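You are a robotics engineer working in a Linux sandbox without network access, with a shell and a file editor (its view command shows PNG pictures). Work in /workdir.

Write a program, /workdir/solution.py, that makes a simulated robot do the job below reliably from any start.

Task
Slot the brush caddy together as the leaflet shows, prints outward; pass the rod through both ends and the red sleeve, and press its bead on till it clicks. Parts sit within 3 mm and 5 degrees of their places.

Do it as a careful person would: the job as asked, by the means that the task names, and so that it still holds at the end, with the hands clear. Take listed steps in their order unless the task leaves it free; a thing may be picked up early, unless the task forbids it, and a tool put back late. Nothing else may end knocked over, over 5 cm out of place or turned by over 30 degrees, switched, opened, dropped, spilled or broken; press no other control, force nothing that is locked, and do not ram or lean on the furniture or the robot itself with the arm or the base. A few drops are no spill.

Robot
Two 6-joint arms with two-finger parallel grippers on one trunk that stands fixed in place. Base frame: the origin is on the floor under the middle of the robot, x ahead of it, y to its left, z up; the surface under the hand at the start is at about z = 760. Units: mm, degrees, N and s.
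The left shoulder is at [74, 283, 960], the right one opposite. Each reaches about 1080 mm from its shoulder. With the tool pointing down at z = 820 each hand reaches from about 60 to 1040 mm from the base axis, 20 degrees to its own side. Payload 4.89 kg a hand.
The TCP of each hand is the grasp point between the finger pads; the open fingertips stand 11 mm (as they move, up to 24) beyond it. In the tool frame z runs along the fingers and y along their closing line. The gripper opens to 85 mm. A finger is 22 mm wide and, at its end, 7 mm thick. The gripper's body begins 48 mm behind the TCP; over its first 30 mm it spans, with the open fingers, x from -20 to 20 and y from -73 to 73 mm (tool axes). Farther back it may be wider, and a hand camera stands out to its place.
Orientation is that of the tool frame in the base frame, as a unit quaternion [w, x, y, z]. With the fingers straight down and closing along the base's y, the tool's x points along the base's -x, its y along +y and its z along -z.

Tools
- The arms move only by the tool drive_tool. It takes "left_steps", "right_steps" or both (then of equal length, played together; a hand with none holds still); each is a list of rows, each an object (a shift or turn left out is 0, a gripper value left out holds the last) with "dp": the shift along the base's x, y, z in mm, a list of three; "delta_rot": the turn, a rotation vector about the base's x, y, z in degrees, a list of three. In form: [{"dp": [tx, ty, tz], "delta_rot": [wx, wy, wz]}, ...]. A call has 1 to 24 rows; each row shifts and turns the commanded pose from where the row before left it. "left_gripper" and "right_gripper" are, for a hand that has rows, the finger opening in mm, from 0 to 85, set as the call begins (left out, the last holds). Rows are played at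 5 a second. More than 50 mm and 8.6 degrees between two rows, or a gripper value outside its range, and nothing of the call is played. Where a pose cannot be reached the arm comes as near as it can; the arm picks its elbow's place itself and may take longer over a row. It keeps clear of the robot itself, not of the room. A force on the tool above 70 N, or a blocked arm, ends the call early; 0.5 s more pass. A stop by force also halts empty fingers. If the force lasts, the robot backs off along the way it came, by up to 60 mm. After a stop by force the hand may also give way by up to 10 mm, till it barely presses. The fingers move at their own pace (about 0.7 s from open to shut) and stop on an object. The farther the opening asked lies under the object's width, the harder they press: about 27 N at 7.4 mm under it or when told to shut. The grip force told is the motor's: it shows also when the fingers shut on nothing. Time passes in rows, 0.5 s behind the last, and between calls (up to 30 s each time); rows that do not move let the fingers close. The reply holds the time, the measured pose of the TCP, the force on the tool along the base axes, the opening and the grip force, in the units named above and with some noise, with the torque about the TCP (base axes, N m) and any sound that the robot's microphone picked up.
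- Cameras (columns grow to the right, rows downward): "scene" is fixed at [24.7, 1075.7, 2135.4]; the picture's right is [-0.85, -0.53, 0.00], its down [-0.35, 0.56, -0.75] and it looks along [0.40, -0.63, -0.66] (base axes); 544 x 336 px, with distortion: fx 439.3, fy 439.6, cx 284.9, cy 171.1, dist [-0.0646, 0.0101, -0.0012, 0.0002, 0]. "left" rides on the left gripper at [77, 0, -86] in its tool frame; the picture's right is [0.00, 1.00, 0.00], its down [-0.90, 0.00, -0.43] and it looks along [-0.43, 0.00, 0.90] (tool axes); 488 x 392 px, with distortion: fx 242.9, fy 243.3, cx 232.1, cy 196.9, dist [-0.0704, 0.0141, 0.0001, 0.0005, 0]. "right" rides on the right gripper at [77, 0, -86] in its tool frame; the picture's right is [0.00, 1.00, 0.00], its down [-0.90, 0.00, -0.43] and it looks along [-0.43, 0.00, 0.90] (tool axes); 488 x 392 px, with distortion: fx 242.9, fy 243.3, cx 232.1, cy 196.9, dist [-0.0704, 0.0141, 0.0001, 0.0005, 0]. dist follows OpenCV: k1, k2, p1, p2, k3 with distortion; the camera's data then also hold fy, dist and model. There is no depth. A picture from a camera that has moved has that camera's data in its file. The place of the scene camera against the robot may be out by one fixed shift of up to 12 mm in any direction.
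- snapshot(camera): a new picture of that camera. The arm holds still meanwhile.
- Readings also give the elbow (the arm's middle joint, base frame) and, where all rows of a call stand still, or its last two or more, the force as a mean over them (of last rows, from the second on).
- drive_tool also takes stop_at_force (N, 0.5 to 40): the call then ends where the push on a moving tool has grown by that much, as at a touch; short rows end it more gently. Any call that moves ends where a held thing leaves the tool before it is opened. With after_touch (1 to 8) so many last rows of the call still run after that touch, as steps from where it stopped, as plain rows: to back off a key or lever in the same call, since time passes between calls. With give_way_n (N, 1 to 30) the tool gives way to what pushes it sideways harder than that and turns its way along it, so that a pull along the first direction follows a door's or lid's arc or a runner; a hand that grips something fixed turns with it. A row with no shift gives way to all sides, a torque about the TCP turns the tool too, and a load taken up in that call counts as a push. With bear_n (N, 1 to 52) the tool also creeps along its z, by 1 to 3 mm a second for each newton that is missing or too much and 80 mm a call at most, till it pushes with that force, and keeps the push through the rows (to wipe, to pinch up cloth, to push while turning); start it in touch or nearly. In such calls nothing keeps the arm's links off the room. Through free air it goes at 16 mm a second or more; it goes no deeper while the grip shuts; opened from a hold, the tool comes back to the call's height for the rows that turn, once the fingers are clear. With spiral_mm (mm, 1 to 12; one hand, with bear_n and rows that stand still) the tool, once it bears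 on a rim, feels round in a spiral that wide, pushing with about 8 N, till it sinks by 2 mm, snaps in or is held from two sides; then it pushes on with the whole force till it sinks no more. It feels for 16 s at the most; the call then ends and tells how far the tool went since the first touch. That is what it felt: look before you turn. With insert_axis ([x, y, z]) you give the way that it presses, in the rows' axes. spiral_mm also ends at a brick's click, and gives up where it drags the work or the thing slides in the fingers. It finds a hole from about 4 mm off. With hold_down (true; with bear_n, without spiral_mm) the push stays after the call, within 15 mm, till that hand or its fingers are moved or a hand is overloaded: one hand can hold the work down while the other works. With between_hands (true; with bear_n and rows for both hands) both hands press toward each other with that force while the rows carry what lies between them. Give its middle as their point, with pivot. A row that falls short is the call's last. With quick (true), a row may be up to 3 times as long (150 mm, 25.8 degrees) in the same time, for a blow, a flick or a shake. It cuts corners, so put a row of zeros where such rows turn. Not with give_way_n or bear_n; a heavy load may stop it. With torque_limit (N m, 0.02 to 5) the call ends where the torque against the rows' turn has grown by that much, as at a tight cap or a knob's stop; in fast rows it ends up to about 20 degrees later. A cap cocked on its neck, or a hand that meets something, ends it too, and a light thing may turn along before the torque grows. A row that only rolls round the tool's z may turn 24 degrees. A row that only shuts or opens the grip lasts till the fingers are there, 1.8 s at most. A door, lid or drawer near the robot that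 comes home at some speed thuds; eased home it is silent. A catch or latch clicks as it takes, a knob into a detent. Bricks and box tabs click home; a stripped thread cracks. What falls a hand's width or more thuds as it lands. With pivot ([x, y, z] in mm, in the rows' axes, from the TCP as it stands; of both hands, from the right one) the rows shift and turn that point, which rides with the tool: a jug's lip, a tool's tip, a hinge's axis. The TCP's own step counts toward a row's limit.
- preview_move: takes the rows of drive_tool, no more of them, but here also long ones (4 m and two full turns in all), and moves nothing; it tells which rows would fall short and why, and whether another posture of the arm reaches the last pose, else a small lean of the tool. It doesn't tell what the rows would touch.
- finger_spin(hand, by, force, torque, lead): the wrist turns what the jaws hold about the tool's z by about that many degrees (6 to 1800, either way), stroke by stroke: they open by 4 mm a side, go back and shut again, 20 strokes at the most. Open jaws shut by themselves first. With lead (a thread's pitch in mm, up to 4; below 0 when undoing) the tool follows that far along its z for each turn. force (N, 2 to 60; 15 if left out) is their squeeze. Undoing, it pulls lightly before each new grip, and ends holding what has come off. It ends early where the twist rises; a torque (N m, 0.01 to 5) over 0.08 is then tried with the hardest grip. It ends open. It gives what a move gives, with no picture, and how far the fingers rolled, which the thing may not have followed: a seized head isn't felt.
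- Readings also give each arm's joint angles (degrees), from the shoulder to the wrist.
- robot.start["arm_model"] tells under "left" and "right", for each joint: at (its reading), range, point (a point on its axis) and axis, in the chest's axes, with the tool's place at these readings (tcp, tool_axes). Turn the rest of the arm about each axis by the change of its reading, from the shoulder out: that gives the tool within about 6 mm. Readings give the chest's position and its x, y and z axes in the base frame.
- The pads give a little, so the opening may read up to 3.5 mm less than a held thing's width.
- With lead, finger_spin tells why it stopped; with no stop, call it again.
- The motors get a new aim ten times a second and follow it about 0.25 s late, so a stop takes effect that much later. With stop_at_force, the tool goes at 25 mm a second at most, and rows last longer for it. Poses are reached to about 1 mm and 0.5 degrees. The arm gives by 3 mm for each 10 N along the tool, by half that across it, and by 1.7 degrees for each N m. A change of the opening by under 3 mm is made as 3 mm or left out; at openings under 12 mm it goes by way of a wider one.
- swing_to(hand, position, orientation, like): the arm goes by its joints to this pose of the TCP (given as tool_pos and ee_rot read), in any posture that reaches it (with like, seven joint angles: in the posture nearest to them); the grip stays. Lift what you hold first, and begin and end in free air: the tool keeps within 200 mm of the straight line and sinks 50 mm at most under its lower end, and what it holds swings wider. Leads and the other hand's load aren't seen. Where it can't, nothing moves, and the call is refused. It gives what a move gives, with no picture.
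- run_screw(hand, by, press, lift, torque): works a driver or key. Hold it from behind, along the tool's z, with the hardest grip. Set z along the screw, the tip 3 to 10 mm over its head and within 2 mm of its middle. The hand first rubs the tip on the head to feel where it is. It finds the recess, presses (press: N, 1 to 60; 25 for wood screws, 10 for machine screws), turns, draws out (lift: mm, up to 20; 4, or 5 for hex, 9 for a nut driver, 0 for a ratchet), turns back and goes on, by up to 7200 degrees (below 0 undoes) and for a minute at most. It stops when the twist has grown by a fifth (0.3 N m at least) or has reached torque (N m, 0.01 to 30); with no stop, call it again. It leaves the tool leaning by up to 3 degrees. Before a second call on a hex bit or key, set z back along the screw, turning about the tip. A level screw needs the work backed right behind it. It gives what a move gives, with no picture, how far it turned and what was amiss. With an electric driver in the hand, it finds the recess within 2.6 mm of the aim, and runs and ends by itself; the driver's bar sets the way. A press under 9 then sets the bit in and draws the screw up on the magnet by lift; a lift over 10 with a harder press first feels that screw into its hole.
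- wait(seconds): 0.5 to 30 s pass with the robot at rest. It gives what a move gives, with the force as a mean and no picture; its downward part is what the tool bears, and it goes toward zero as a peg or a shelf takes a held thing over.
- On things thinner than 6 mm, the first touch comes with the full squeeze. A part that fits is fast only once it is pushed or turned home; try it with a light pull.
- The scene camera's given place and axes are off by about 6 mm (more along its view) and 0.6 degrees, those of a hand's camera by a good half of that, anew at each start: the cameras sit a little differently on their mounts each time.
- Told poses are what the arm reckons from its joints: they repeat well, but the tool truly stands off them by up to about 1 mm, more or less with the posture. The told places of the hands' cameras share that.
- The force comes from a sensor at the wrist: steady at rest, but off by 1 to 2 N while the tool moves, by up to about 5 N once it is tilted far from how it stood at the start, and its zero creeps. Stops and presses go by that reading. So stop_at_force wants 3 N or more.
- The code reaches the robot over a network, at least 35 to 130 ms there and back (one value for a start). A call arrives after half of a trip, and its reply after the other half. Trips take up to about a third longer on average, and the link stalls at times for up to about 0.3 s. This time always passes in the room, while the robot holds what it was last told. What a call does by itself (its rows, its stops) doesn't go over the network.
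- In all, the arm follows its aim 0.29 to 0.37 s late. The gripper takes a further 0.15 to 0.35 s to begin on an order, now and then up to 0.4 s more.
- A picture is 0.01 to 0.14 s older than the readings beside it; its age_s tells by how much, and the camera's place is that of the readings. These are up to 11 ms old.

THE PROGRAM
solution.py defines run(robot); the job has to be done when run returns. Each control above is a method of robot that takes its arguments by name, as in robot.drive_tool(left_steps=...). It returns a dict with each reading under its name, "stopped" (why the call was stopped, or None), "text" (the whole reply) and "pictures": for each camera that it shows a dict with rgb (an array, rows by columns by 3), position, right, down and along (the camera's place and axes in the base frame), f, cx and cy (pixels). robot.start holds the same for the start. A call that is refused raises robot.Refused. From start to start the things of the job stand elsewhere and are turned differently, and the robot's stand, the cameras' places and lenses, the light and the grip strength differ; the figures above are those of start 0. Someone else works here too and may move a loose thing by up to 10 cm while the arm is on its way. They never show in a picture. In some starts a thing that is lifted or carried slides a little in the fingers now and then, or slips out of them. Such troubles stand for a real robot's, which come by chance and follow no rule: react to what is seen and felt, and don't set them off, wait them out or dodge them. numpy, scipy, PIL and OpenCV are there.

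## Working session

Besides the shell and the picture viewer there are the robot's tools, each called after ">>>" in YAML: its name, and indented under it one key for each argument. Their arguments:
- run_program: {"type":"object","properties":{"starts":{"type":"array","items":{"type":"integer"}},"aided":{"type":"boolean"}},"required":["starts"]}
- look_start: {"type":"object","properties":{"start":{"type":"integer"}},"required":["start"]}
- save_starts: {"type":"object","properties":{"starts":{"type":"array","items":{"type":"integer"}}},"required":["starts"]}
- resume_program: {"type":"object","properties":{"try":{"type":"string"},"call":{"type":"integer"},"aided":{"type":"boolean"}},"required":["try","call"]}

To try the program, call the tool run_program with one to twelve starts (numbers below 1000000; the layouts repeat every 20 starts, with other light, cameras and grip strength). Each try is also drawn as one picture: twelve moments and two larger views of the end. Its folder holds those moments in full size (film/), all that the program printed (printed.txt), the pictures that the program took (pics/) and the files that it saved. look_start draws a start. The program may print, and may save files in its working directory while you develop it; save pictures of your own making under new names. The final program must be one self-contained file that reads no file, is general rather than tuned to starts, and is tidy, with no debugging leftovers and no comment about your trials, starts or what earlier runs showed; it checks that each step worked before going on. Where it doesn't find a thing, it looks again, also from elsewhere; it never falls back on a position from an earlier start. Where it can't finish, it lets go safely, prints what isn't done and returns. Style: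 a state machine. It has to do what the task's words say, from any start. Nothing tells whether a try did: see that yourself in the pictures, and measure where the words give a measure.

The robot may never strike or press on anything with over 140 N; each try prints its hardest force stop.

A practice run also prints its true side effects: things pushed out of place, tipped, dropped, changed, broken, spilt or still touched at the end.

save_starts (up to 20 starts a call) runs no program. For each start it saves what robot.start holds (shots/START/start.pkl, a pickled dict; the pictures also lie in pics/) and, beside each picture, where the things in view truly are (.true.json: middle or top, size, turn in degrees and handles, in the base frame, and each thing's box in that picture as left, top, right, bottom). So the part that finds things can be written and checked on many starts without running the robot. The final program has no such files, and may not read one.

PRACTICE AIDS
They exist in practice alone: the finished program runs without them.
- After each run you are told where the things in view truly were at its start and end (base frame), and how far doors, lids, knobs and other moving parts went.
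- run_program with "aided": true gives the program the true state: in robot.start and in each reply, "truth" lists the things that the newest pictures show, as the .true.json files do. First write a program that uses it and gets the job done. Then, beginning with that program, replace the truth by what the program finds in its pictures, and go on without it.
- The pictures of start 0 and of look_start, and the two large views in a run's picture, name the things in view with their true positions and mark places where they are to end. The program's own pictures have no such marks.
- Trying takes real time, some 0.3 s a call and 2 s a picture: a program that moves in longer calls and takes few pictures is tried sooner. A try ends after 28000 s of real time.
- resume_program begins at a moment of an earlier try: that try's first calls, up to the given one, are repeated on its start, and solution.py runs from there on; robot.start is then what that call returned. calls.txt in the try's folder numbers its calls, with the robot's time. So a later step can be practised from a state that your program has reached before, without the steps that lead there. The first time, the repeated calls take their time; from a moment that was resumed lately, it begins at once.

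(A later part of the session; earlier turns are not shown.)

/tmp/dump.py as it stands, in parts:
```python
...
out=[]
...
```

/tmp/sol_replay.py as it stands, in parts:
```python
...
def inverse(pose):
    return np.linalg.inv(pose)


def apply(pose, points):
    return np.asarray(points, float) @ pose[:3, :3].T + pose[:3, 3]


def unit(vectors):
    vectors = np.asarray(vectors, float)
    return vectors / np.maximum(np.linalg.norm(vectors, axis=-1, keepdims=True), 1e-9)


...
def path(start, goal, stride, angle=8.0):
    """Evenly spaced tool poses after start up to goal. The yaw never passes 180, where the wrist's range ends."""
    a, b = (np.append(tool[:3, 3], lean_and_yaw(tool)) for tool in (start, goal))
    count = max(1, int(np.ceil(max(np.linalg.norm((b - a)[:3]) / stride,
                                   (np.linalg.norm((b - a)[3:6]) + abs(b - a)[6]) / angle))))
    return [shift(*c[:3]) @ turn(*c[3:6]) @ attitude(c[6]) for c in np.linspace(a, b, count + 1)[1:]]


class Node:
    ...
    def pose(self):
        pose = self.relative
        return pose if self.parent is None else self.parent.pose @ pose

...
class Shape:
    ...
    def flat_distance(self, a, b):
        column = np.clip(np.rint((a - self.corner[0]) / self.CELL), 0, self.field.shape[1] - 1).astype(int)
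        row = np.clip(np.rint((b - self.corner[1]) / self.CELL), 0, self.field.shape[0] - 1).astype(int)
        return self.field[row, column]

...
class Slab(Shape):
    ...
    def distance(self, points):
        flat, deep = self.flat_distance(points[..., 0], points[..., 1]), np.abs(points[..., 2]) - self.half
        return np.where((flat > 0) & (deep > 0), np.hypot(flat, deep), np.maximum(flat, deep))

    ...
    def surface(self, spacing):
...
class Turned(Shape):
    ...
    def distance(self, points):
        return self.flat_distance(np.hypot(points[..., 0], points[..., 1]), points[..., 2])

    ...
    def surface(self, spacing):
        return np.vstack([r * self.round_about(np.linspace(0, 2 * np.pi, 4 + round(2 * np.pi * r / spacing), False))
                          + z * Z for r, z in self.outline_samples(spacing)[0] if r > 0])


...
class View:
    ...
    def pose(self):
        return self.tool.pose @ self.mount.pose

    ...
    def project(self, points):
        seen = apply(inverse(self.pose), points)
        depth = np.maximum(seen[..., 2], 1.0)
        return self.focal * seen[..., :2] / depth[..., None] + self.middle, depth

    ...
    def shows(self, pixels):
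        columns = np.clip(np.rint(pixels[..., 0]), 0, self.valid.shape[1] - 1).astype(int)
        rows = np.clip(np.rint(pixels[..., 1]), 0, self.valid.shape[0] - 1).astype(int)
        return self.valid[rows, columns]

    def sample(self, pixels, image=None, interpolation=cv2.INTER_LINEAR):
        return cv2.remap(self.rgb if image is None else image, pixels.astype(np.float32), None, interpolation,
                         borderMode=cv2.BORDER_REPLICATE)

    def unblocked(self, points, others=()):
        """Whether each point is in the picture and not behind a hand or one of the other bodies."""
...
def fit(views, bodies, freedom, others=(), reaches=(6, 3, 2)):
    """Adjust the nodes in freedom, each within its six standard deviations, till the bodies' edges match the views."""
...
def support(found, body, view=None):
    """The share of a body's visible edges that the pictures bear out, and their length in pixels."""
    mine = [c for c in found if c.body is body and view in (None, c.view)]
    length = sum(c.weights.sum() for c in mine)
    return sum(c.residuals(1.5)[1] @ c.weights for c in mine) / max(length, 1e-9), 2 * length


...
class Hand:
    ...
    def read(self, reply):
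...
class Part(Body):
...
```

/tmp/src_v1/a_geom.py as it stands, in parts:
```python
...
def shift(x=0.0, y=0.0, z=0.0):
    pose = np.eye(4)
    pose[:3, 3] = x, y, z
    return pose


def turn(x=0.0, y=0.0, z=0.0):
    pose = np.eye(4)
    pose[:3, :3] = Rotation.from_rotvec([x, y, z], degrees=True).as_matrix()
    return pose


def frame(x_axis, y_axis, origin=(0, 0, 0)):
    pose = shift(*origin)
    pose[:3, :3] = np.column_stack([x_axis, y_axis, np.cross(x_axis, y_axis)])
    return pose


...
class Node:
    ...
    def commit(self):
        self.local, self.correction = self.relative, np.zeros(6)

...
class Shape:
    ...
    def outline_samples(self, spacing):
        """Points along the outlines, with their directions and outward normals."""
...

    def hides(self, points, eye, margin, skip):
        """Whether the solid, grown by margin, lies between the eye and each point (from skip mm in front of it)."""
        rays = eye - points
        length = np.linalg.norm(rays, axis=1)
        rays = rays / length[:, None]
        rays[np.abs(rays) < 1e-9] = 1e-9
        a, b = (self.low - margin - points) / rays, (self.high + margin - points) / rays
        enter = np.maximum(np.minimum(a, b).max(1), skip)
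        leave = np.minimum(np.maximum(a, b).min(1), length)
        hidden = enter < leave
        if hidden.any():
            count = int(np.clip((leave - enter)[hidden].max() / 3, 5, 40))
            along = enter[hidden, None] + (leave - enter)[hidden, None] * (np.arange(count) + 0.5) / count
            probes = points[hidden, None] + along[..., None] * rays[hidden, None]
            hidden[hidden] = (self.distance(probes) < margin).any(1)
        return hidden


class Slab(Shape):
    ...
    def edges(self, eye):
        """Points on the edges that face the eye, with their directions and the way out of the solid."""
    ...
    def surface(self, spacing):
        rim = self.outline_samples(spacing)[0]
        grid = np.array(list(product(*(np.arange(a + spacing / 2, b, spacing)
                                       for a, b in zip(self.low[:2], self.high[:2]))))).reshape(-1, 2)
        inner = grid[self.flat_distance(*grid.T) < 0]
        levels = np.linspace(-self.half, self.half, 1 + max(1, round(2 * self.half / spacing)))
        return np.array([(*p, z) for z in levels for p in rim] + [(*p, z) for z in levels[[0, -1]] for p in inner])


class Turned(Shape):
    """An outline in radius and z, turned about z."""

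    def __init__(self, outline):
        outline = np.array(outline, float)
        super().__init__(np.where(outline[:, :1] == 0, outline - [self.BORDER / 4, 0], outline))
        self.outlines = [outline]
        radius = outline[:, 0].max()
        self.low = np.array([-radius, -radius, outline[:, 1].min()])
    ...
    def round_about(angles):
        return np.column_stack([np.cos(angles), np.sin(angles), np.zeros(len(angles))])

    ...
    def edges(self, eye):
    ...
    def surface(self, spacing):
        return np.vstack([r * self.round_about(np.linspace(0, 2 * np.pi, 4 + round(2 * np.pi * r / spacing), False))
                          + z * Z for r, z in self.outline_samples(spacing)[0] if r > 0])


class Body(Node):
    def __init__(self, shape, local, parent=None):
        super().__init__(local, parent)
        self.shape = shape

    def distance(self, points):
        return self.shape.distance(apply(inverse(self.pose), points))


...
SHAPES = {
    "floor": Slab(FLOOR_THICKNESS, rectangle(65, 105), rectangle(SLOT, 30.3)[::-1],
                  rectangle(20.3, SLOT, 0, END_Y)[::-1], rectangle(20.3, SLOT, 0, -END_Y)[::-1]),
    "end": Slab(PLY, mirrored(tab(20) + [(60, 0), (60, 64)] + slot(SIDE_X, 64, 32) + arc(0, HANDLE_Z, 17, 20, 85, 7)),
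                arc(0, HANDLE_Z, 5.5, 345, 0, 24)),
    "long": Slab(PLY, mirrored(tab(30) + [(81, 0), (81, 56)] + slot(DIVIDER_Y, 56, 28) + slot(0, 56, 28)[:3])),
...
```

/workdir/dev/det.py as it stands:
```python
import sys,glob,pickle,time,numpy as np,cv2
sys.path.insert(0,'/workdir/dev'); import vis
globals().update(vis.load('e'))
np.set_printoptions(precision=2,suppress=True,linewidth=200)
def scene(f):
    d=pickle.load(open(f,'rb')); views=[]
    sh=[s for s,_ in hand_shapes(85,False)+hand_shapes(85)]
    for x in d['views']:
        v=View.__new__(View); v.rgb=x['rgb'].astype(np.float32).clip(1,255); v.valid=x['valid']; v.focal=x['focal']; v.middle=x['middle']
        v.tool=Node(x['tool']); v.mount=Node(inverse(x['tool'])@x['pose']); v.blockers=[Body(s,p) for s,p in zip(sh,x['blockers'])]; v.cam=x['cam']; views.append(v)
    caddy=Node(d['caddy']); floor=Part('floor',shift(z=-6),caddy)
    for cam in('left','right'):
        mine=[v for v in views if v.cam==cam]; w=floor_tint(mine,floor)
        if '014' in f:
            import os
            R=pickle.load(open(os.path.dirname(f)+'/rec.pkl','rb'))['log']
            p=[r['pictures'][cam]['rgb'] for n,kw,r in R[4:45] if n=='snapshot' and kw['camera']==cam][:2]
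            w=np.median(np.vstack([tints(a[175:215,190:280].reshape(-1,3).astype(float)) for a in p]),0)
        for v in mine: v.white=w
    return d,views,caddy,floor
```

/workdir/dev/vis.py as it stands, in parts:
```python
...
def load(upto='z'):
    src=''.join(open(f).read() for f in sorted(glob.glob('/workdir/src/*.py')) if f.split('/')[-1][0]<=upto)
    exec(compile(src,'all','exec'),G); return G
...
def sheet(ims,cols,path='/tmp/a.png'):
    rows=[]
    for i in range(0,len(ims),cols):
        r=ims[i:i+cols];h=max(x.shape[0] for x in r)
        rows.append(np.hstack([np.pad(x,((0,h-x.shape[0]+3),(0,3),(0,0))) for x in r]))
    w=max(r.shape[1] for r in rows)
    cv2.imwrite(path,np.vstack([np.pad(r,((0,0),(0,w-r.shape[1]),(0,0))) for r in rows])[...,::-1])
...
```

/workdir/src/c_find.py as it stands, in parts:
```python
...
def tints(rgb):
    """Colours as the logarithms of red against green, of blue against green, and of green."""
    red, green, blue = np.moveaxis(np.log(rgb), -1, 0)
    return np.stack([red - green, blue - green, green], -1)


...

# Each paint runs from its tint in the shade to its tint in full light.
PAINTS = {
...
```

View /tmp/a.png

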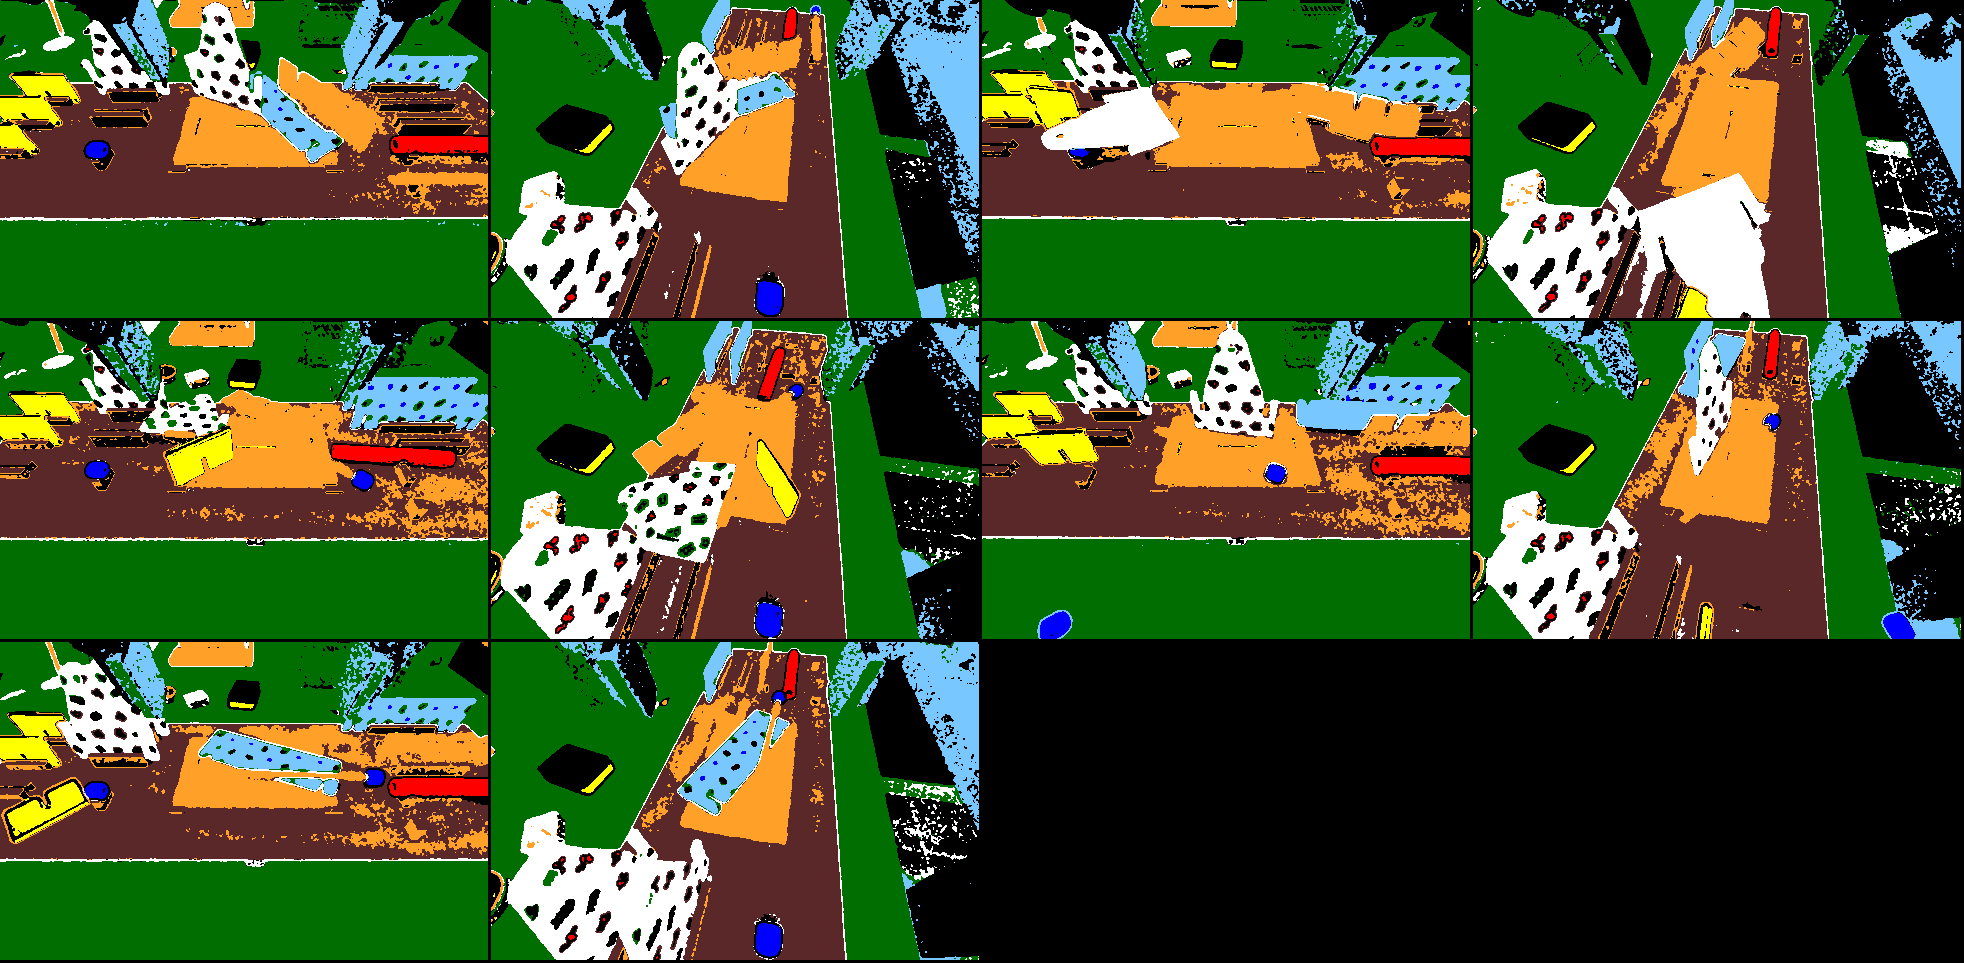

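```bash
cd /workdir; cat > /tmp/t.py <<'E'
exec(open('/workdir/dev/det.py').read())
acc={}
for f in sorted(glob.glob('/tmp/det/013*.pkl')):
    d,views,caddy,floor=scene(f); parts=[Part(k,p) for k,p in d['parts']]
    for v in views:
        T=tints(cv2.GaussianBlur(v.rgb,(0,0),.7))-v.white; eye=v.pose[:3,3]
        def add(n,w): 
            if len(w): acc.setdefault(n,[]).append(v.sample(v.project(w)[0][None],T.astype(np.float32))[0])
        g=np.array([(x,y,-12) for x in range(-122,123,9) for y in range(-390,391,9) if abs(x)>78 or abs(y)>118]); w=apply(caddy.pose,g)
        w=w[np.min([p.distance(w+[0,0,8]) for p in parts],0)>25]; add('board',w[v.unblocked(w,parts+[floor])])
        g=np.array([(x,y,-52) for x in (-220,-200,-180,-160,200) for y in range(-390,391,9)]); w=apply(caddy.pose,g); add('table',w[v.unblocked(w,parts+[floor])])
        for p in parts+[floor]:
            if p.kind not in('long','floor','rod','end','side'): continue
            pts=p.shape.surface(3.0); e=apply(inverse(p.pose),eye)
            if p.is_plate: pts=pts[p.shape.flat_distance(pts[:,0],pts[:,1])<-4]
            else: pts=pts[pts[:,2]>20]
            w=apply(p.pose,pts); ok=v.unblocked(w,[q for q in parts if q is not p])&(p.shape.distance(pts+unit(e-pts)*2)>1.1)
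            if p.kind!='floor': ok&=w[:,2]>822
            add(p.kind,w[ok])
        b=v.blockers[3]; add('finger',apply(b.pose,b.shape.surface(5)*[1,1,.5]))
cols=dict(board=(255,0,255),table=(0,255,0),floor=(255,200,120),long=(255,128,0),rod=(150,150,50),end=(255,255,255),side=(120,200,255),finger=(255,0,0))
ims=[]
for fn in (lambda q:q[:,0]*1.2+q[:,1]*.5,lambda q:q[:,1]-q[:,0]*.5):
    im=np.zeros((640,800,3),np.uint8)
    for t in np.arange(-1,1,.1): cv2.line(im,(int(400+t*700),0),(int(400+t*700),900),(50,50,50) if abs(t)>.01 else (120,120,120))
    for t in np.arange(-3,1,.5): cv2.line(im,(0,int(100-t*200)),(800,int(100-t*200)),(50,50,50) if t else (120,120,120))
    for k in cols:
        q=np.vstack(acc[k]); q=q[np.random.choice(len(q),3000)]
        for a,b in zip(fn(q),q[:,2]): cv2.circle(im,(int(400+a*700),int(100-b*200)),0,cols[k],-1)
    ims.append(im)
vis.sheet(ims,2)
for k in acc:
    q=np.vstack(acc[k]); print(k,' '.join('%s'%np.median(q[abs(q[:,2]-b)<.1],0) for b in np.arange(-1.8,.4,.3) if (abs(q[:,2]-b)<.1).mean()>.004))
E
python /tmp/t.py
```

```text
board [ 0.09 -0.   -0.85] [ 0.08  0.02 -0.58] [ 0.03  0.09 -0.34]
table [-0.25 -0.08 -1.79] [-0.25 -0.04 -1.49] [-0.17  0.1  -1.18] [-0.16  0.12 -0.9 ] [-0.16  0.1  -0.58] [-0.24  0.22 -0.25] [-0.25  0.23  0.02] [-0.23  0.25  0.23]
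rod [ 0.03 -0.04 -0.56] [ 0.02 -0.03 -0.28] [ 0.   -0.   -0.06]
floor [ 0.02 -0.05 -0.26] [-0.    0.01  0.01]
finger [-0.14  0.19 -1.79] [-0.15  0.18 -1.52] [-0.16  0.22 -1.2 ] [-0.16  0.24 -0.91] [-0.15  0.25 -0.6 ]
end [ 0.49  0.13 -1.47] [ 0.31  0.14 -1.18] [ 0.05  0.12 -0.89] [-0.07  0.13 -0.57] [-0.08  0.15 -0.34]
long [ 0.17 -0.19 -1.47] [ 0.14 -0.16 -1.18] [ 0.13 -0.15 -0.9 ] [ 0.1  -0.1  -0.67]
side [-0.34  0.58 -1.47] [-0.28  0.35 -1.17] [-0.26  0.37 -0.89] [-0.26  0.37 -0.65]
```

View /tmp/a.png

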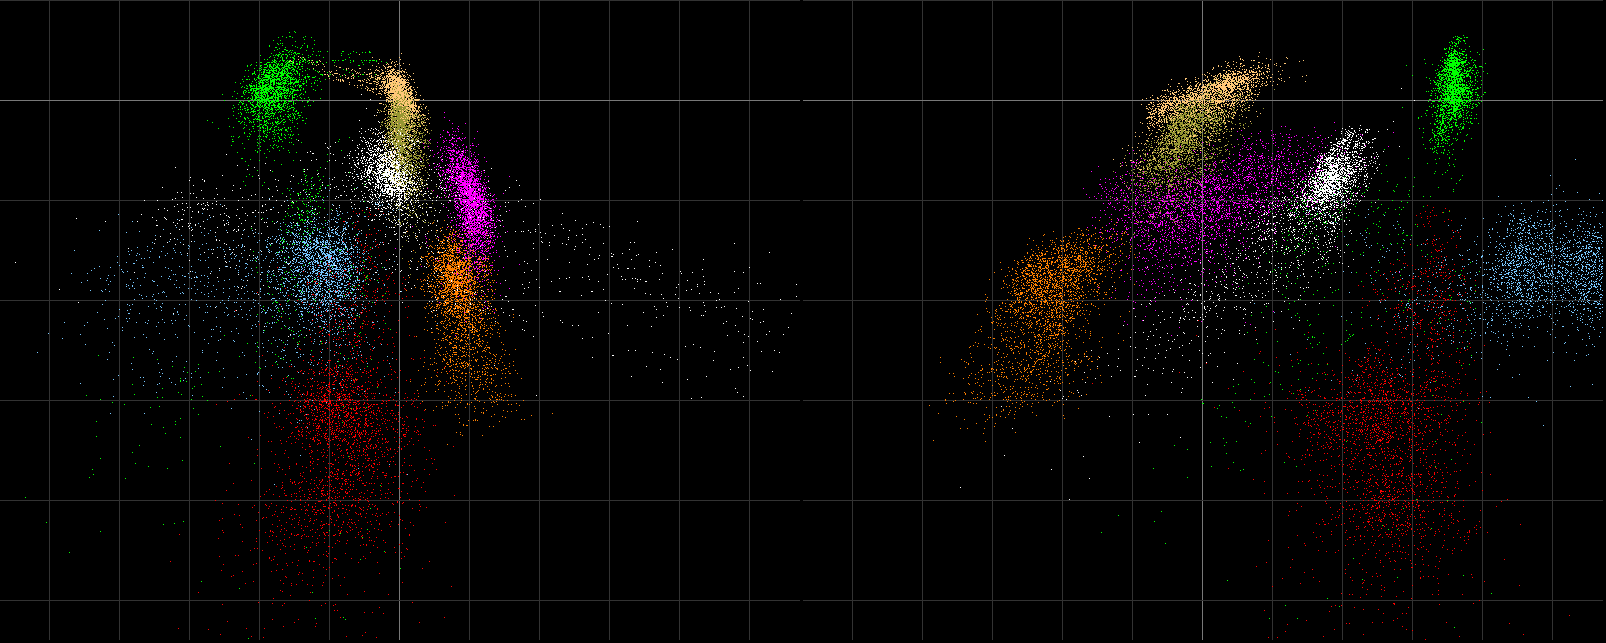

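```bash
cd /workdir; python - <<'E'
s=open('src/c_find.py').read()
s=s[:s.index('# Each paint runs')]
s+='''# Samples of each paint, from the shade to full light
PAINTS = {
    "cream": [(-0.05, 0.12, -1.0), (-0.07, 0.14, -0.5), (-0.11, 0.21, -0.1), (-0.14, 0.28, 0.25)],
    "sky": [(-0.26, 0.38, -1.3), (-0.24, 0.35, -0.8), (-0.31, 0.44, -0.4), (-0.33, 0.45, 0.1)],
    "wood": [(0.17, -0.2, -1.4), (0.13, -0.16, -0.9), (0.03, -0.05, -0.45), (0.05, -0.09, -0.2), (0, 0, 0)],
    "yellow": [(0.08, -0.72, -1.1), (0.08, -0.62, -0.6), (0.02, -0.55, -0.2), (0.0, -0.42, 0.1)],
    "red": [(1.0, 0.29, -2.0), (0.95, 0.29, -1.4), (0.8, 0.29, -0.9)],
    "blue": [(-0.4, 0.82, -2.0), (-0.42, 0.82, -1.3), (-0.38, 0.75, -0.6)],
    "board": [(0.15, -0.05, -1.2), (0.12, -0.06, -0.65), (0.08, 0.02, -0.55), (0.03, 0.11, -0.4)],
    "table": [(-0.24, 0.22, -0.35), (-0.25, 0.23, 0.1)],
    "black": [(-0.15, 0.19, -2.2), (-0.15, 0.19, -1.6), (-0.16, 0.22, -1.1)],
}
PAINT_OF = {"floor": "wood", "end": "cream", "side": "sky", "long": "wood", "short": "yellow", "sleeve": "red",
            "rod": "wood", "bead": "blue"}


def paint_map(view):
    """For each pixel the name of the nearest paint, or none where all are far off."""
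    scale = np.array([1, 1, 0.2])
    samples = np.vstack(list(PAINTS.values())) * scale
    names = np.array([name for name, tones in PAINTS.items() for _ in tones])
    gap, nearest = cKDTree(samples).query((tints(cv2.GaussianBlur(view.rgb, (0, 0), 0.7)) - view.white) * scale)
    return np.where(gap < 0.1 + 0.2 * np.linalg.norm(samples[nearest, :2], axis=-1), names[nearest], "none")


def resting_turns(shape, count, rng):
    """Random orientations, most of them as the shape would stand or lie."""
    rests = [turn(x=90), turn(x=90), turn(x=-90), turn(), turn(x=180)] if isinstance(shape, Slab) else [turn(x=90)]
    turns = (Rotation.from_rotvec(np.outer(rng.uniform(-np.pi, np.pi, count), Z)).as_matrix()
             @ np.array(rests)[rng.integers(len(rests), size=count), :3, :3])
    turns[:count // 3] = Rotation.from_quat(rng.normal(size=(count // 3, 4))).as_matrix()
    return turns


class Finder:
    """Finds loose parts in any pose: the views vote for the cells that bear a paint or an edge, the part's shape is
    laid through the cells with most votes, and the likeliest poses are put to the test of its edges."""

    CELL = 4.0
    LOW, HIGH = np.array([-270, -500, -52]), np.array([230, 500, 170])

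    def __init__(self, views, caddy, known):
        self.views, self.known = views, []
        self.rng = np.random.default_rng()
        self.origin = caddy @ shift(*self.LOW)
        self.size = ((self.HIGH - self.LOW) / self.CELL).astype(int)
        cells = apply(self.origin, self.CELL * np.indices(self.size).reshape(3, -1).T)
        self.pixels, self.paints, self.edges, self.open = [], [], [], []
        for view in views:
            height, width = view.valid.shape
            pixels = np.clip(np.rint(view.project(cells)[0]), 0, [width - 1, height - 1]).astype(np.int32)
            self.pixels.append(pixels[:, 1] * width + pixels[:, 0])
            self.paints.append(paint_map(view))
            change = np.linalg.norm(np.gradient(cv2.GaussianBlur(view.rgb, (0, 0), 0.8), axis=(0, 1)), axis=(0, 3))
            self.edges.append(cv2.GaussianBlur(cv2.dilate(np.clip(change / 5 - 0.6, 0, 1), None), (0, 0), 1.0))
            self.open.append(view.valid & (self.paints[-1] != "black"))
        for part in known:
            self.explain(part)

    def explain(self, part):
        """Take the pixels that show a known part out of the vote."""
        self.known.append(part)
        for view, paints, unexplained in zip(self.views, self.paints, self.open):
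            pixels, depth = view.project(apply(part.pose, part.points))
            covered = np.zeros(paints.shape, np.uint8)
            for pixel, distance in zip(pixels[view.shows(pixels)], depth[view.shows(pixels)]):
                cv2.circle(covered, np.rint(pixel).astype(int).tolist(), round(4 * view.focal / distance), 1, -1)
            unexplained &= ~((covered > 0) & np.isin(paints, [PAINT_OF[part.kind], "none"] + ["blue"] * (part.kind == "rod")))

    def votes(self, images, masks):
        """For each cell the mean of the images over the views whose masks show it."""
        total = sum((image * mask).astype(np.float32).ravel()[pixels] for image, mask, pixels in zip(images, masks, self.pixels))
        count = sum(mask.astype(np.float32).ravel()[pixels] for mask, pixels in zip(masks, self.pixels))
        return (total + 0.3) / (count + 1.5)

    def guesses(self, kind):
        """Poses of a part of this kind, the likeliest first."""
        shape, rng = SHAPES[kind], self.rng
        paints = ["blue", "wood"] if kind == "rod" else [PAINT_OF[kind]]
        volumes = [self.votes([found == paint for found in self.paints], self.open) for paint in paints]
        volumes.append(self.votes(self.edges, [view.valid for view in self.views]))
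        inner, rim = shape.landmarks()
        groups = [inner[inner[:, 2] < 11], inner[inner[:, 2] > 11]] if kind == "rod" else [inner]
        groups = [points[rng.permutation(len(points))[:60]] for points in groups + [rim]]

        def score(turns, places):
            total = 0
            for volume, points in zip(volumes, groups):
                cells = np.rint((points @ turns.swapaxes(-1, -2) + places[..., None, :]) / self.CELL).astype(int)
                total = total + volume[np.ravel_multi_index(np.moveaxis(cells, -1, 0), self.size, "clip")].mean(-1)
            return total

        weights = np.maximum(volumes[0] - 0.5 * volumes[0].max(), 0).astype(float) ** 3
        seeds = np.column_stack(np.unravel_index(rng.choice(len(weights), 30000, p=weights / weights.sum()), self.size))
        turns = resting_turns(shape, len(seeds), rng)
        places = self.CELL * seeds - np.einsum("nij,nj->ni", turns, rng.choice(groups[0], len(seeds)))
        best = np.argsort(-score(turns, places))[:200]
        turns, places, middle = turns[best], places[best], groups[0].mean(0)
        for spread in np.geomspace(12, 1, 30):
            steps = rng.normal(size=(len(turns), 16, 6)) * (rng.random((len(turns), 16, 6)) < 0.5) * spread
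            steps[:, 0] = 0
            new_turns = turns[:, None] @ Rotation.from_rotvec(steps[..., :3].reshape(-1, 3), degrees=True).as_matrix().reshape(-1, 16, 3, 3)
            new_places = (places + turns @ middle)[:, None] - new_turns @ middle + steps[..., 3:] @ turns.swapaxes(1, 2)
            scores = score(new_turns, new_places)
            pick = np.arange(len(turns)), scores.argmax(1)
            turns, places, scores = new_turns[pick], new_places[pick], scores[pick]
        tried = []
        for index in np.argsort(-scores):
            pose = self.origin @ frame(turns[index][:, 0], turns[index][:, 1], places[index])
            cloud = apply(pose, inner)
            if all(np.percentile(tree.query(cloud)[0], 90) > 8 for tree in tried):
                tried.append(cKDTree(cloud))
                yield pose, scores[index] / len(volumes)
'''
open('src/c_find.py','w').write(s)
s=open('src/a_geom.py').read()
s=s.replace('''        return np.array([(*p, z) for z in levels for p in rim] + [(*p, z) for z in levels[[0, -1]] for p in inner])
''','''        return np.array([(*p, z) for z in levels for p in rim] + [(*p, z) for z in levels[[0, -1]] for p in inner])

    def landmarks(self):
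        """Points well inside the solid, and points on its outline."""
        points = self.surface(4.0) * [1, 1, 0]
        return points[self.flat_distance(points[:, 0], points[:, 1]) < -1.5], self.rim[0]
''')
s=s.replace('''                          + z * Z for r, z in self.outline_samples(spacing)[0] if r > 0])
''','''                          + z * Z for r, z in self.outline_samples(spacing)[0] if r > 0])

    def landmarks(self):
        points = self.surface(4.0)
        return points * [0.7, 0.7, 0.98], points
''')
open('src/a_geom.py','w').write(s)
E
cat > /tmp/t.py <<'E'
exec(open('/workdir/dev/det.py').read())
from itertools import islice
f=sys.argv[1]
d,views,caddy,floor=scene(f); t=time.time()
F=Finder(views,caddy.pose,[floor]); print('init',time.time()-t)
for kind in ['end','end','side','side','short','short','short','sleeve','rod','bead','long']:
    t=time.time(); res=[]
    for pose,sc in islice(F.guesses(kind),3):
        p=Part(kind,pose); m0=p.middle
        fo=fit(views,[p],{p:[5,5,5,5,5,5]},F.known,(6,3,2)); s=support(fo,p); res.append((s[0],p,sc,np.linalg.norm(p.middle-m0)))
    b=max(res,key=lambda r:r[0]); print(kind,b[1].middle.round(),b[1].pose[2,:3],' '.join('%.2f/%.2f/%.0f'%(r[2],r[0],r[3]) for r in res),'%.1fs'%(time.time()-t))
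    b[1].commit(); F.explain(b[1])
E
python /tmp/t.py /tmp/det/013_start3.pkl;python /tmp/t.py runs/014_start16/det.pkl
```

```text
init 1.6490631103515625
end [591. 223. 887.] [0.16 0.99 0.06] 0.79/0.37/2 0.78/0.49/1 0.78/0.39/2 1.1s
end [653. 247. 842.] [ 0.89 -0.33 -0.32] 0.73/0.31/2 0.72/0.35/2 0.72/0.35/2 1.1s
side [ 683. -253.  826.] [ 0.11 -0.97 -0.2 ] 0.81/0.40/7 0.81/0.33/1 0.80/0.40/2 1.1s
side [ 633. -239.  847.] [0.17 0.81 0.56] 0.77/0.38/4 0.76/0.37/2 0.76/0.45/2 1.2s
short [856.  47. 787.] [0.06 0.02 1.  ] 0.79/0.46/6 0.79/0.45/4 0.71/0.39/2 0.9s
short [845.  50. 787.] [-0.04  0.06  1.  ] 0.78/0.68/10 0.77/0.43/3 0.77/0.42/9 1.0s
short [844.  47. 785.] [ 0.03 -0.1  -0.99] 0.78/0.45/7 0.77/0.71/3 0.77/0.53/2 0.9s
sleeve [ 522. -240.  826.] [-0.1  1.   0. ] 0.76/0.72/8 0.75/0.72/4 0.74/0.72/14 1.0s
rod [ 470. -235.  828.] [-0.35  0.94  0.  ] 0.70/0.93/2 0.57/0.40/3 0.57/0.41/2 1.2s
bead [516. 224. 822.] [0.08 0.31 0.95] 0.86/0.63/6 0.7s
long [ 582. -243.  835.] [0.   0.98 0.19] 0.70/0.60/5 0.69/0.46/1 0.68/0.37/1 1.2s
init 2.556408166885376
end [657.  76. 812.] [ 0.   -0.3   0.95] 0.84/0.48/2 0.83/0.39/2 0.83/0.38/1 1.4s
end [654. 175. 881.] [-0.01  1.   -0.05] 0.81/0.47/1 0.79/0.36/1 0.78/0.38/1 1.1s
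side [ 676. -290.  832.] [ 0.   -1.    0.01] 0.85/0.64/4 0.83/0.61/5 0.82/0.35/6 1.2s
side [ 625. -290.  841.] [-0.01  1.    0.08] 0.82/0.56/1 0.78/0.36/3 0.77/0.41/3 1.2s
short [526.  36. 840.] [ 0.  1. -0.] 0.91/0.85/4 0.85/0.65/2 0.84/0.40/1 1.2s
short [643. 310. 829.] [-0.01  1.   -0.09] 0.79/0.67/5 0.76/0.43/2 0.76/0.42/3 1.0s
short [586. 310. 828.] [0.01 1.   0.03] 0.70/0.73/1 0.66/0.47/3 0.65/0.31/7 1.1s
sleeve [ 555. -222.  811.] [-1.    0.03 -0.  ] 0.88/0.72/5 0.86/0.61/4 1.2s
rod [565. -94. 815.] [-0.6   0.8  -0.02] 0.65/0.50/1 0.65/0.61/2 0.64/0.65/1 1.6s
bead [516. 172. 826.] [-0.28  0.83  0.48] 0.87/0.65/1 0.8s
long [668. -43. 810.] [ 0.1  -0.14  0.98] 0.86/0.80/5 0.80/0.49/3 0.79/0.28/4 1.7sall:553: RuntimeWarning: divide by zero encountered in log
```

```bash
cd /workdir; python - <<'E'
s=open('src/a_geom.py').read()
a=s.index('    def landmarks(self):\n        """Points well'); b=s.index('class Turned')
s=s[:a]+'''    def lift(self, flat, rng):
        return np.pad(flat, ((0, 0), (0, 1)))


'''+s[b:]
a=s.index('    def landmarks(self):\n        points = self.surface'); b=s.index('class Body')
s=s[:a]+'''    def lift(self, flat, rng):
        return flat[:, :1] * self.round_about(rng.uniform(0, 2 * np.pi, len(flat))) + flat[:, 1:] * Z


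'''+s[b:]
s=s.replace('''    def hides(self, points''','''    def landmarks(self, rng):
        """Points just inside the outline, on it and just outside it."""
        points, _, normals = self.outline_samples(1.0)
        inner, outer = points - 3 * normals, points + 4 * normals
        keep = (self.flat_distance(*inner.T) < -1) & (self.flat_distance(*outer.T) > 1.5)
        return [self.lift(flat[keep], rng) for flat in (inner, points, outer)]

    def hides(self, points''')
open('src/a_geom.py','w').write(s)
s=open('src/c_find.py').read()
a=s.index('        paints = ["blue", "wood"]'); b=s.index('        weights = np.maximum')
s=s[:a]+'''        inner, rim, outer = shape.landmarks(rng)
        edges = self.votes(self.edges, [view.valid for view in self.views])
        if kind == "rod":
            blue, wood, head = self.paint_votes("blue"), self.paint_votes("wood"), rim[:, 2] < 11.5
            terms = [(0.5, blue, inner[head]), (0.5, wood, inner[~head]), (-0.5, wood, outer[~head])]
        else:
            paint = self.paint_votes(PAINT_OF[kind])
            terms = [(1, paint, inner), (-0.6, paint, outer)]
        terms += [(EW if PAINT_OF[kind] == "wood" else EO, edges, rim)]
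        terms = [(weight, volume, points[::1 + len(points) // 64]) for weight, volume, points in terms]
        volumes, groups = [terms[0][1]], [terms[0][2]]

        def score(turns, places):
            total = 0
            for weight, volume, points in terms:
                cells = np.rint((points @ turns.swapaxes(-1, -2) + places[..., None, :]) / self.CELL).astype(int)
                total += weight * volume[np.ravel_multi_index(np.moveaxis(cells, -1, 0), self.size, "clip")].mean(-1)
            return total

'''+s[b:]
s=s.replace('''    def guesses(self, kind):''','''    def paint_votes(self, paint):
        return self.votes([cv2.morphologyEx((found == paint).astype(np.uint8), cv2.MORPH_CLOSE, np.ones((5, 5)))
                           for found in self.paints], self.open)

    def guesses(self, kind):''')
s=s.replace("np.clip(change / 5 - 0.6, 0, 1), None)","np.clip(change / E1 - 0.5, 0, 1), np.ones((2, 2)))").replace("class Finder","EW, EO, E1 = 0.5, 0.1, 10\nclass Finder")
s=s.replace("rng.choice(groups[0], len(seeds)))","rng.choice(groups[0], len(seeds)) * rng.uniform(0.7, 1, (len(seeds), 1)))")
open('src/c_find.py','w').write(s)
E
sed -i 's/a\[175:215,190:280\].reshape(-1,3).astype(float)/a[175:215,190:280].reshape(-1,3).astype(float)+.5/' dev/det.py
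python /tmp/t.py /tmp/det/013_start3.pkl > /tmp/o1 & python /tmp/t.py runs/014_start16/det.pkl; wait; cat /tmp/o1
```

```text
init 5.909543037414551
end [655. 175. 879.] [-0.01  1.   -0.02] 0.56/0.55/3 0.55/0.58/2 0.54/0.57/4 1.9s
end [653.  85. 804.] [ 0.02 -0.4   0.92] 0.48/0.42/2 0.43/0.38/2 0.43/0.37/1 1.9s
side [ 652. -291.  845.] [-0.    0.43  0.9 ] 0.64/0.46/1 0.62/0.47/6 0.62/0.51/3 1.8s
side [ 235. -157.  903.] [0.02 0.04 1.  ] 0.48/0.07/2 0.47/0.08/2 0.46/0.14/2 1.3s
short [526.  36. 840.] [ 0.  1. -0.] 0.62/0.85/2 0.59/0.66/5 0.56/0.78/5 1.6s
short [640. 309. 829.] [0. 1. 0.] 0.53/0.67/4 0.52/0.74/4 0.45/0.67/5 1.5s
short [586. 309. 829.] [ 0.   -1.   -0.02] 0.43/0.69/1 0.43/0.62/7 0.40/0.56/2 1.5s
sleeve [ 555. -222.  812.] [ 0.34  0.94 -0.  ] 0.59/0.72/3 0.55/0.63/5 0.54/0.61/2 1.6s
rod [565. -94. 814.] [ 0.06  1.   -0.04] 0.88/0.63/3 0.88/0.65/8 0.83/0.66/17 1.8s
bead [516. 171. 825.] [ 0.98  0.16 -0.11] 0.74/0.72/1 1.0s
long [668. -43. 810.] [ 0.1  -0.14  0.98] 0.91/0.80/3 0.84/0.80/3 0.73/0.36/2 2.3s
init 4.605301380157471
end [591. 225. 880.] [-0.02  1.   -0.01] 0.54/0.64/2 0.53/0.51/1 0.52/0.44/2 1.6s
end [653. 224. 879.] [-0.01  1.   -0.02] 0.55/0.62/1 0.53/0.62/2 0.49/0.44/3 1.3s
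side [ 680. -239.  830.] [0.03 1.   0.09] 0.63/0.59/3 0.61/0.53/2 0.60/0.45/6 1.3s
side [ 628. -239.  833.] [ 0.01 -1.   -0.09] 0.49/0.60/4 0.48/0.48/9 0.46/0.63/6 1.3s
short [823.  50. 787.] [ 0.11 -0.2   0.97] 0.55/0.34/10 0.51/0.25/8 0.50/0.34/9 1.1s
short [642. 361. 830.] [0.   1.   0.09] 0.47/0.40/5 0.47/0.33/3 0.46/0.46/5 1.2s
short [608. 360. 811.] [-0.59 -0.79 -0.16] 0.46/0.32/4 0.46/0.38/7 0.45/0.40/5 1.1s
sleeve [ 522. -240.  825.] [ 1. -0.  0.] 0.52/0.72/1 0.49/0.72/9 0.48/0.57/6 1.1s
rod [ 470. -235.  828.] [-0.21  0.98  0.  ] 0.77/0.93/3 0.76/0.41/2 0.75/0.38/1 1.3s
bead [516. 221. 826.] [-0.91  0.28 -0.31] 0.74/0.68/1 0.66/0.66/5 0.9s
long [ 582. -240.  835.] [-0.    0.98 -0.19] 0.68/0.63/6 0.67/0.40/5 0.66/0.19/5 1.4s
```

```bash
cd /workdir; python - <<'E'
s=open('src/c_find.py').read()
a=s.index('    def votes(self'); b=s.index('    def guesses')
s=s[:a]+'''    def tally(self, images):
        """For each cell the sum of what the views' images hold where they show it."""
        return sum(image.astype(np.float32).ravel()[pixels] for image, pixels in zip(images, self.pixels))

    def paint_votes(self, paint):
        """For each cell how well the views agree that it bears the paint. Bare ground behind it counts against it."""
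        painted = [cv2.morphologyEx((found == paint).astype(np.uint8), cv2.MORPH_CLOSE, np.ones((5, 5))) > 0
                   for found in self.paints]
        ground = ["board", "table"] + ["wood"] * (paint != "wood")
        weights = [np.where(np.isin(found, ground) & ~mine, GW, 1) * (counts | np.isin(found, ground) * (paint != "wood"))
                   for found, mine, counts in zip(self.paints, painted, self.open)]
        return (self.tally(mine & counts for mine, counts in zip(painted, self.open)) + 0.3) / (self.tally(weights) + 2)

'''+s[b:]
s=s.replace("edges = self.votes(self.edges, [view.valid for view in self.views])","edges = self.edge_votes")
s=s.replace('''        for part in known:
            self.explain''','''        self.edge_votes = self.tally(a * b for a, b in zip(self.edges, self.open)) / (self.tally(self.open) + 2)
        for part in known:
            self.explain''')
s=s.replace("EW, EO, E1 = 0.5, 0.1, 10","EW, EO, E1, GW = 0.5, 0.1, 10, 4")
open('src/c_find.py','w').write(s)
E
cat >> dev/det.py <<'E'
NAMES={'berry end panel':'end','flower side panel':'side','long divider':'long','short divider':'short','handle sleeve':'sleeve','handle rod':'rod','handle bead':'bead'}
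def truth(f,d):
    if '014' not in f: return [(k,Part(k,p).middle) for k,p in d['parts']]
    import os
    R=pickle.load(open(os.path.dirname(f)+'/rec.pkl','rb'))['log']; out=[]
    for n,kw,r in [x for x in R if x[0]=='snapshot'][:-18:-1]:
        T=r['truth']; T=T['things'] if isinstance(T,dict) else T
        for t in T:
            if t['name'] in NAMES and not any(k==NAMES[t['name']] and np.linalg.norm(c-t['centre'])<8 for k,c in out): out.append((NAMES[t['name']],np.array(t['centre'])))
    return out
E
cat > /tmp/t.py <<'E'
exec(open('/workdir/dev/det.py').read())
from itertools import islice
for a in sys.argv[2:]: exec(a,vis.G)
for f in sorted(glob.glob(sys.argv[1])):
  d,views,caddy,floor=scene(f); T=truth(f,d); t=time.time()
  F=Finder(views,caddy.pose,[floor]); out=[]
  for kind in ['end','end','side','side','short','short','short','sleeve','rod','bead','long']:
    res=[]; err=lambda p:min([np.linalg.norm(p.middle-c) for k,c in T if k==kind]+[999])
    for pose,sc in islice(F.guesses(kind),3):
        p=Part(kind,pose); e0=err(p)
        fo=fit(views,[p],{p:[5,5,5,5,5,5]},F.known,(6,3,2)); s=support(fo,p); res.append((s[0],p,sc,e0,err(p)))
    b=max(res,key=lambda r:r[0]); out.append('%s %d:%.2f/%.2f %.0f>%.0f'%(kind,res.index(b),b[2],b[0],b[3],b[4]))
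    b[1].commit(); F.explain(b[1])
  print(f[-22:],'%.0fs'%(time.time()-t),' | '.join(out))
E
export OMP_NUM_THREADS=1 OPENBLAS_NUM_THREADS=1; python /tmp/t.py 'runs/014_start1*/det.pkl' > /tmp/o1 & python /tmp/t.py 'runs/014_start[358]/det.pkl'; wait; cat /tmp/o1
```

```text
uns/014_start3/det.pkl 20s end 0:0.61/0.74 5>2 | end 0:0.38/0.67 2>1 | side 0:0.52/0.82 3>1 | side 2:0.50/0.06 429>426 | short 0:0.34/0.81 1>1 | short 0:0.30/0.63 2>1 | short 1:0.23/0.31 355>360 | sleeve 2:0.31/0.76 8>1 | rod 2:0.71/0.73 4>1 | bead 0:0.53/0.54 2>1 | long 0:0.63/0.78 3>0
uns/014_start5/det.pkl 20s end 0:0.44/0.67 2>1 | end 0:0.38/0.69 2>1 | side 0:0.50/0.83 2>1 | side 1:0.33/0.72 4>1 | short 0:0.31/0.85 2>1 | short 2:0.28/0.69 5>2 | short 1:0.25/0.74 8>1 | sleeve 0:0.37/0.78 3>1 | rod 1:0.78/0.71 1>1 | bead 0:0.44/0.75 2>1 | long 1:0.62/0.74 3>1
uns/014_start8/det.pkl 20s end 0:0.60/0.80 3>1 | end 0:0.45/0.69 2>1 | side 1:0.57/0.88 6>0 | side 0:0.40/0.80 4>1 | short 1:0.33/0.74 6>0 | short 2:0.29/0.74 8>0 | short 2:0.25/0.24 379>379 | sleeve 0:0.32/0.85 4>1 | rod 0:0.93/0.80 2>1 | bead 0:0.58/0.89 4>1 | long 0:0.94/0.89 2>1
uns/014_start1/det.pkl 20s end 1:0.47/0.77 6>1 | end 1:0.37/0.67 1>1 | side 0:0.52/0.65 3>0 | side 2:0.48/0.06 390>388 | short 2:0.27/0.69 4>1 | short 1:0.25/0.71 6>1 | short 1:0.24/0.25 364>368 | sleeve 1:0.26/0.79 7>0 | rod 0:0.57/0.37 551>550 | bead 0:0.41/0.46 268>268 | long 1:0.63/0.81 2>1
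ns/014_start12/det.pkl 19s end 0:0.56/0.85 4>1 | end 0:0.39/0.70 2>2 | side 0:0.47/0.12 436>449 | side 2:0.37/0.08 408>408 | short 0:0.40/0.89 1>1 | short 0:0.32/0.76 4>1 | short 0:0.31/0.69 5>3 | sleeve 0:0.30/0.86 3>0 | rod 1:0.38/0.36 944>942 | bead 0:0.13/0.34 419>417 | long 0:0.91/0.86 2>0
ns/014_start16/det.pkl 21s end 0:0.50/0.74 4>2 | end 0:0.38/0.58 4>2 | side 1:0.45/0.16 429>428 | side 0:0.39/0.47 5>3 | short 1:0.51/0.85 6>1 | short 1:0.27/0.69 2>2 | short 0:0.29/0.69 3>1 | sleeve 1:0.40/0.72 2>1 | rod 0:0.67/0.65 7>2 | bead 0:0.51/0.63 3>3 | long 0:0.89/0.80 3>2
```

```bash
cd /workdir; cat > /tmp/t2.py <<'E'
exec(open('/workdir/dev/det.py').read())
d,views,caddy,floor=scene(sys.argv[1])
F=Finder(views,caddy.pose,[floor]); ims=[]
for p in ('sky','yellow','wood','blue','cream',0):
    V=(F.paint_votes(p) if p else F.edge_votes).reshape(F.size)
    a=np.vstack([V.max(2)[::-1,::-1],np.ones((1,V.shape[1])),V.max(0).T[::-1,::-1]])
    ims.append(cv2.resize(cv2.applyColorMap((a*255).clip(0,255).astype(np.uint8),cv2.COLORMAP_TURBO)[...,::-1],None,fx=2,fy=2,interpolation=0))
vis.sheet(ims,3)
E
python /tmp/t2.py runs/014_start1/det.pkl
```

```text
(no output)
```

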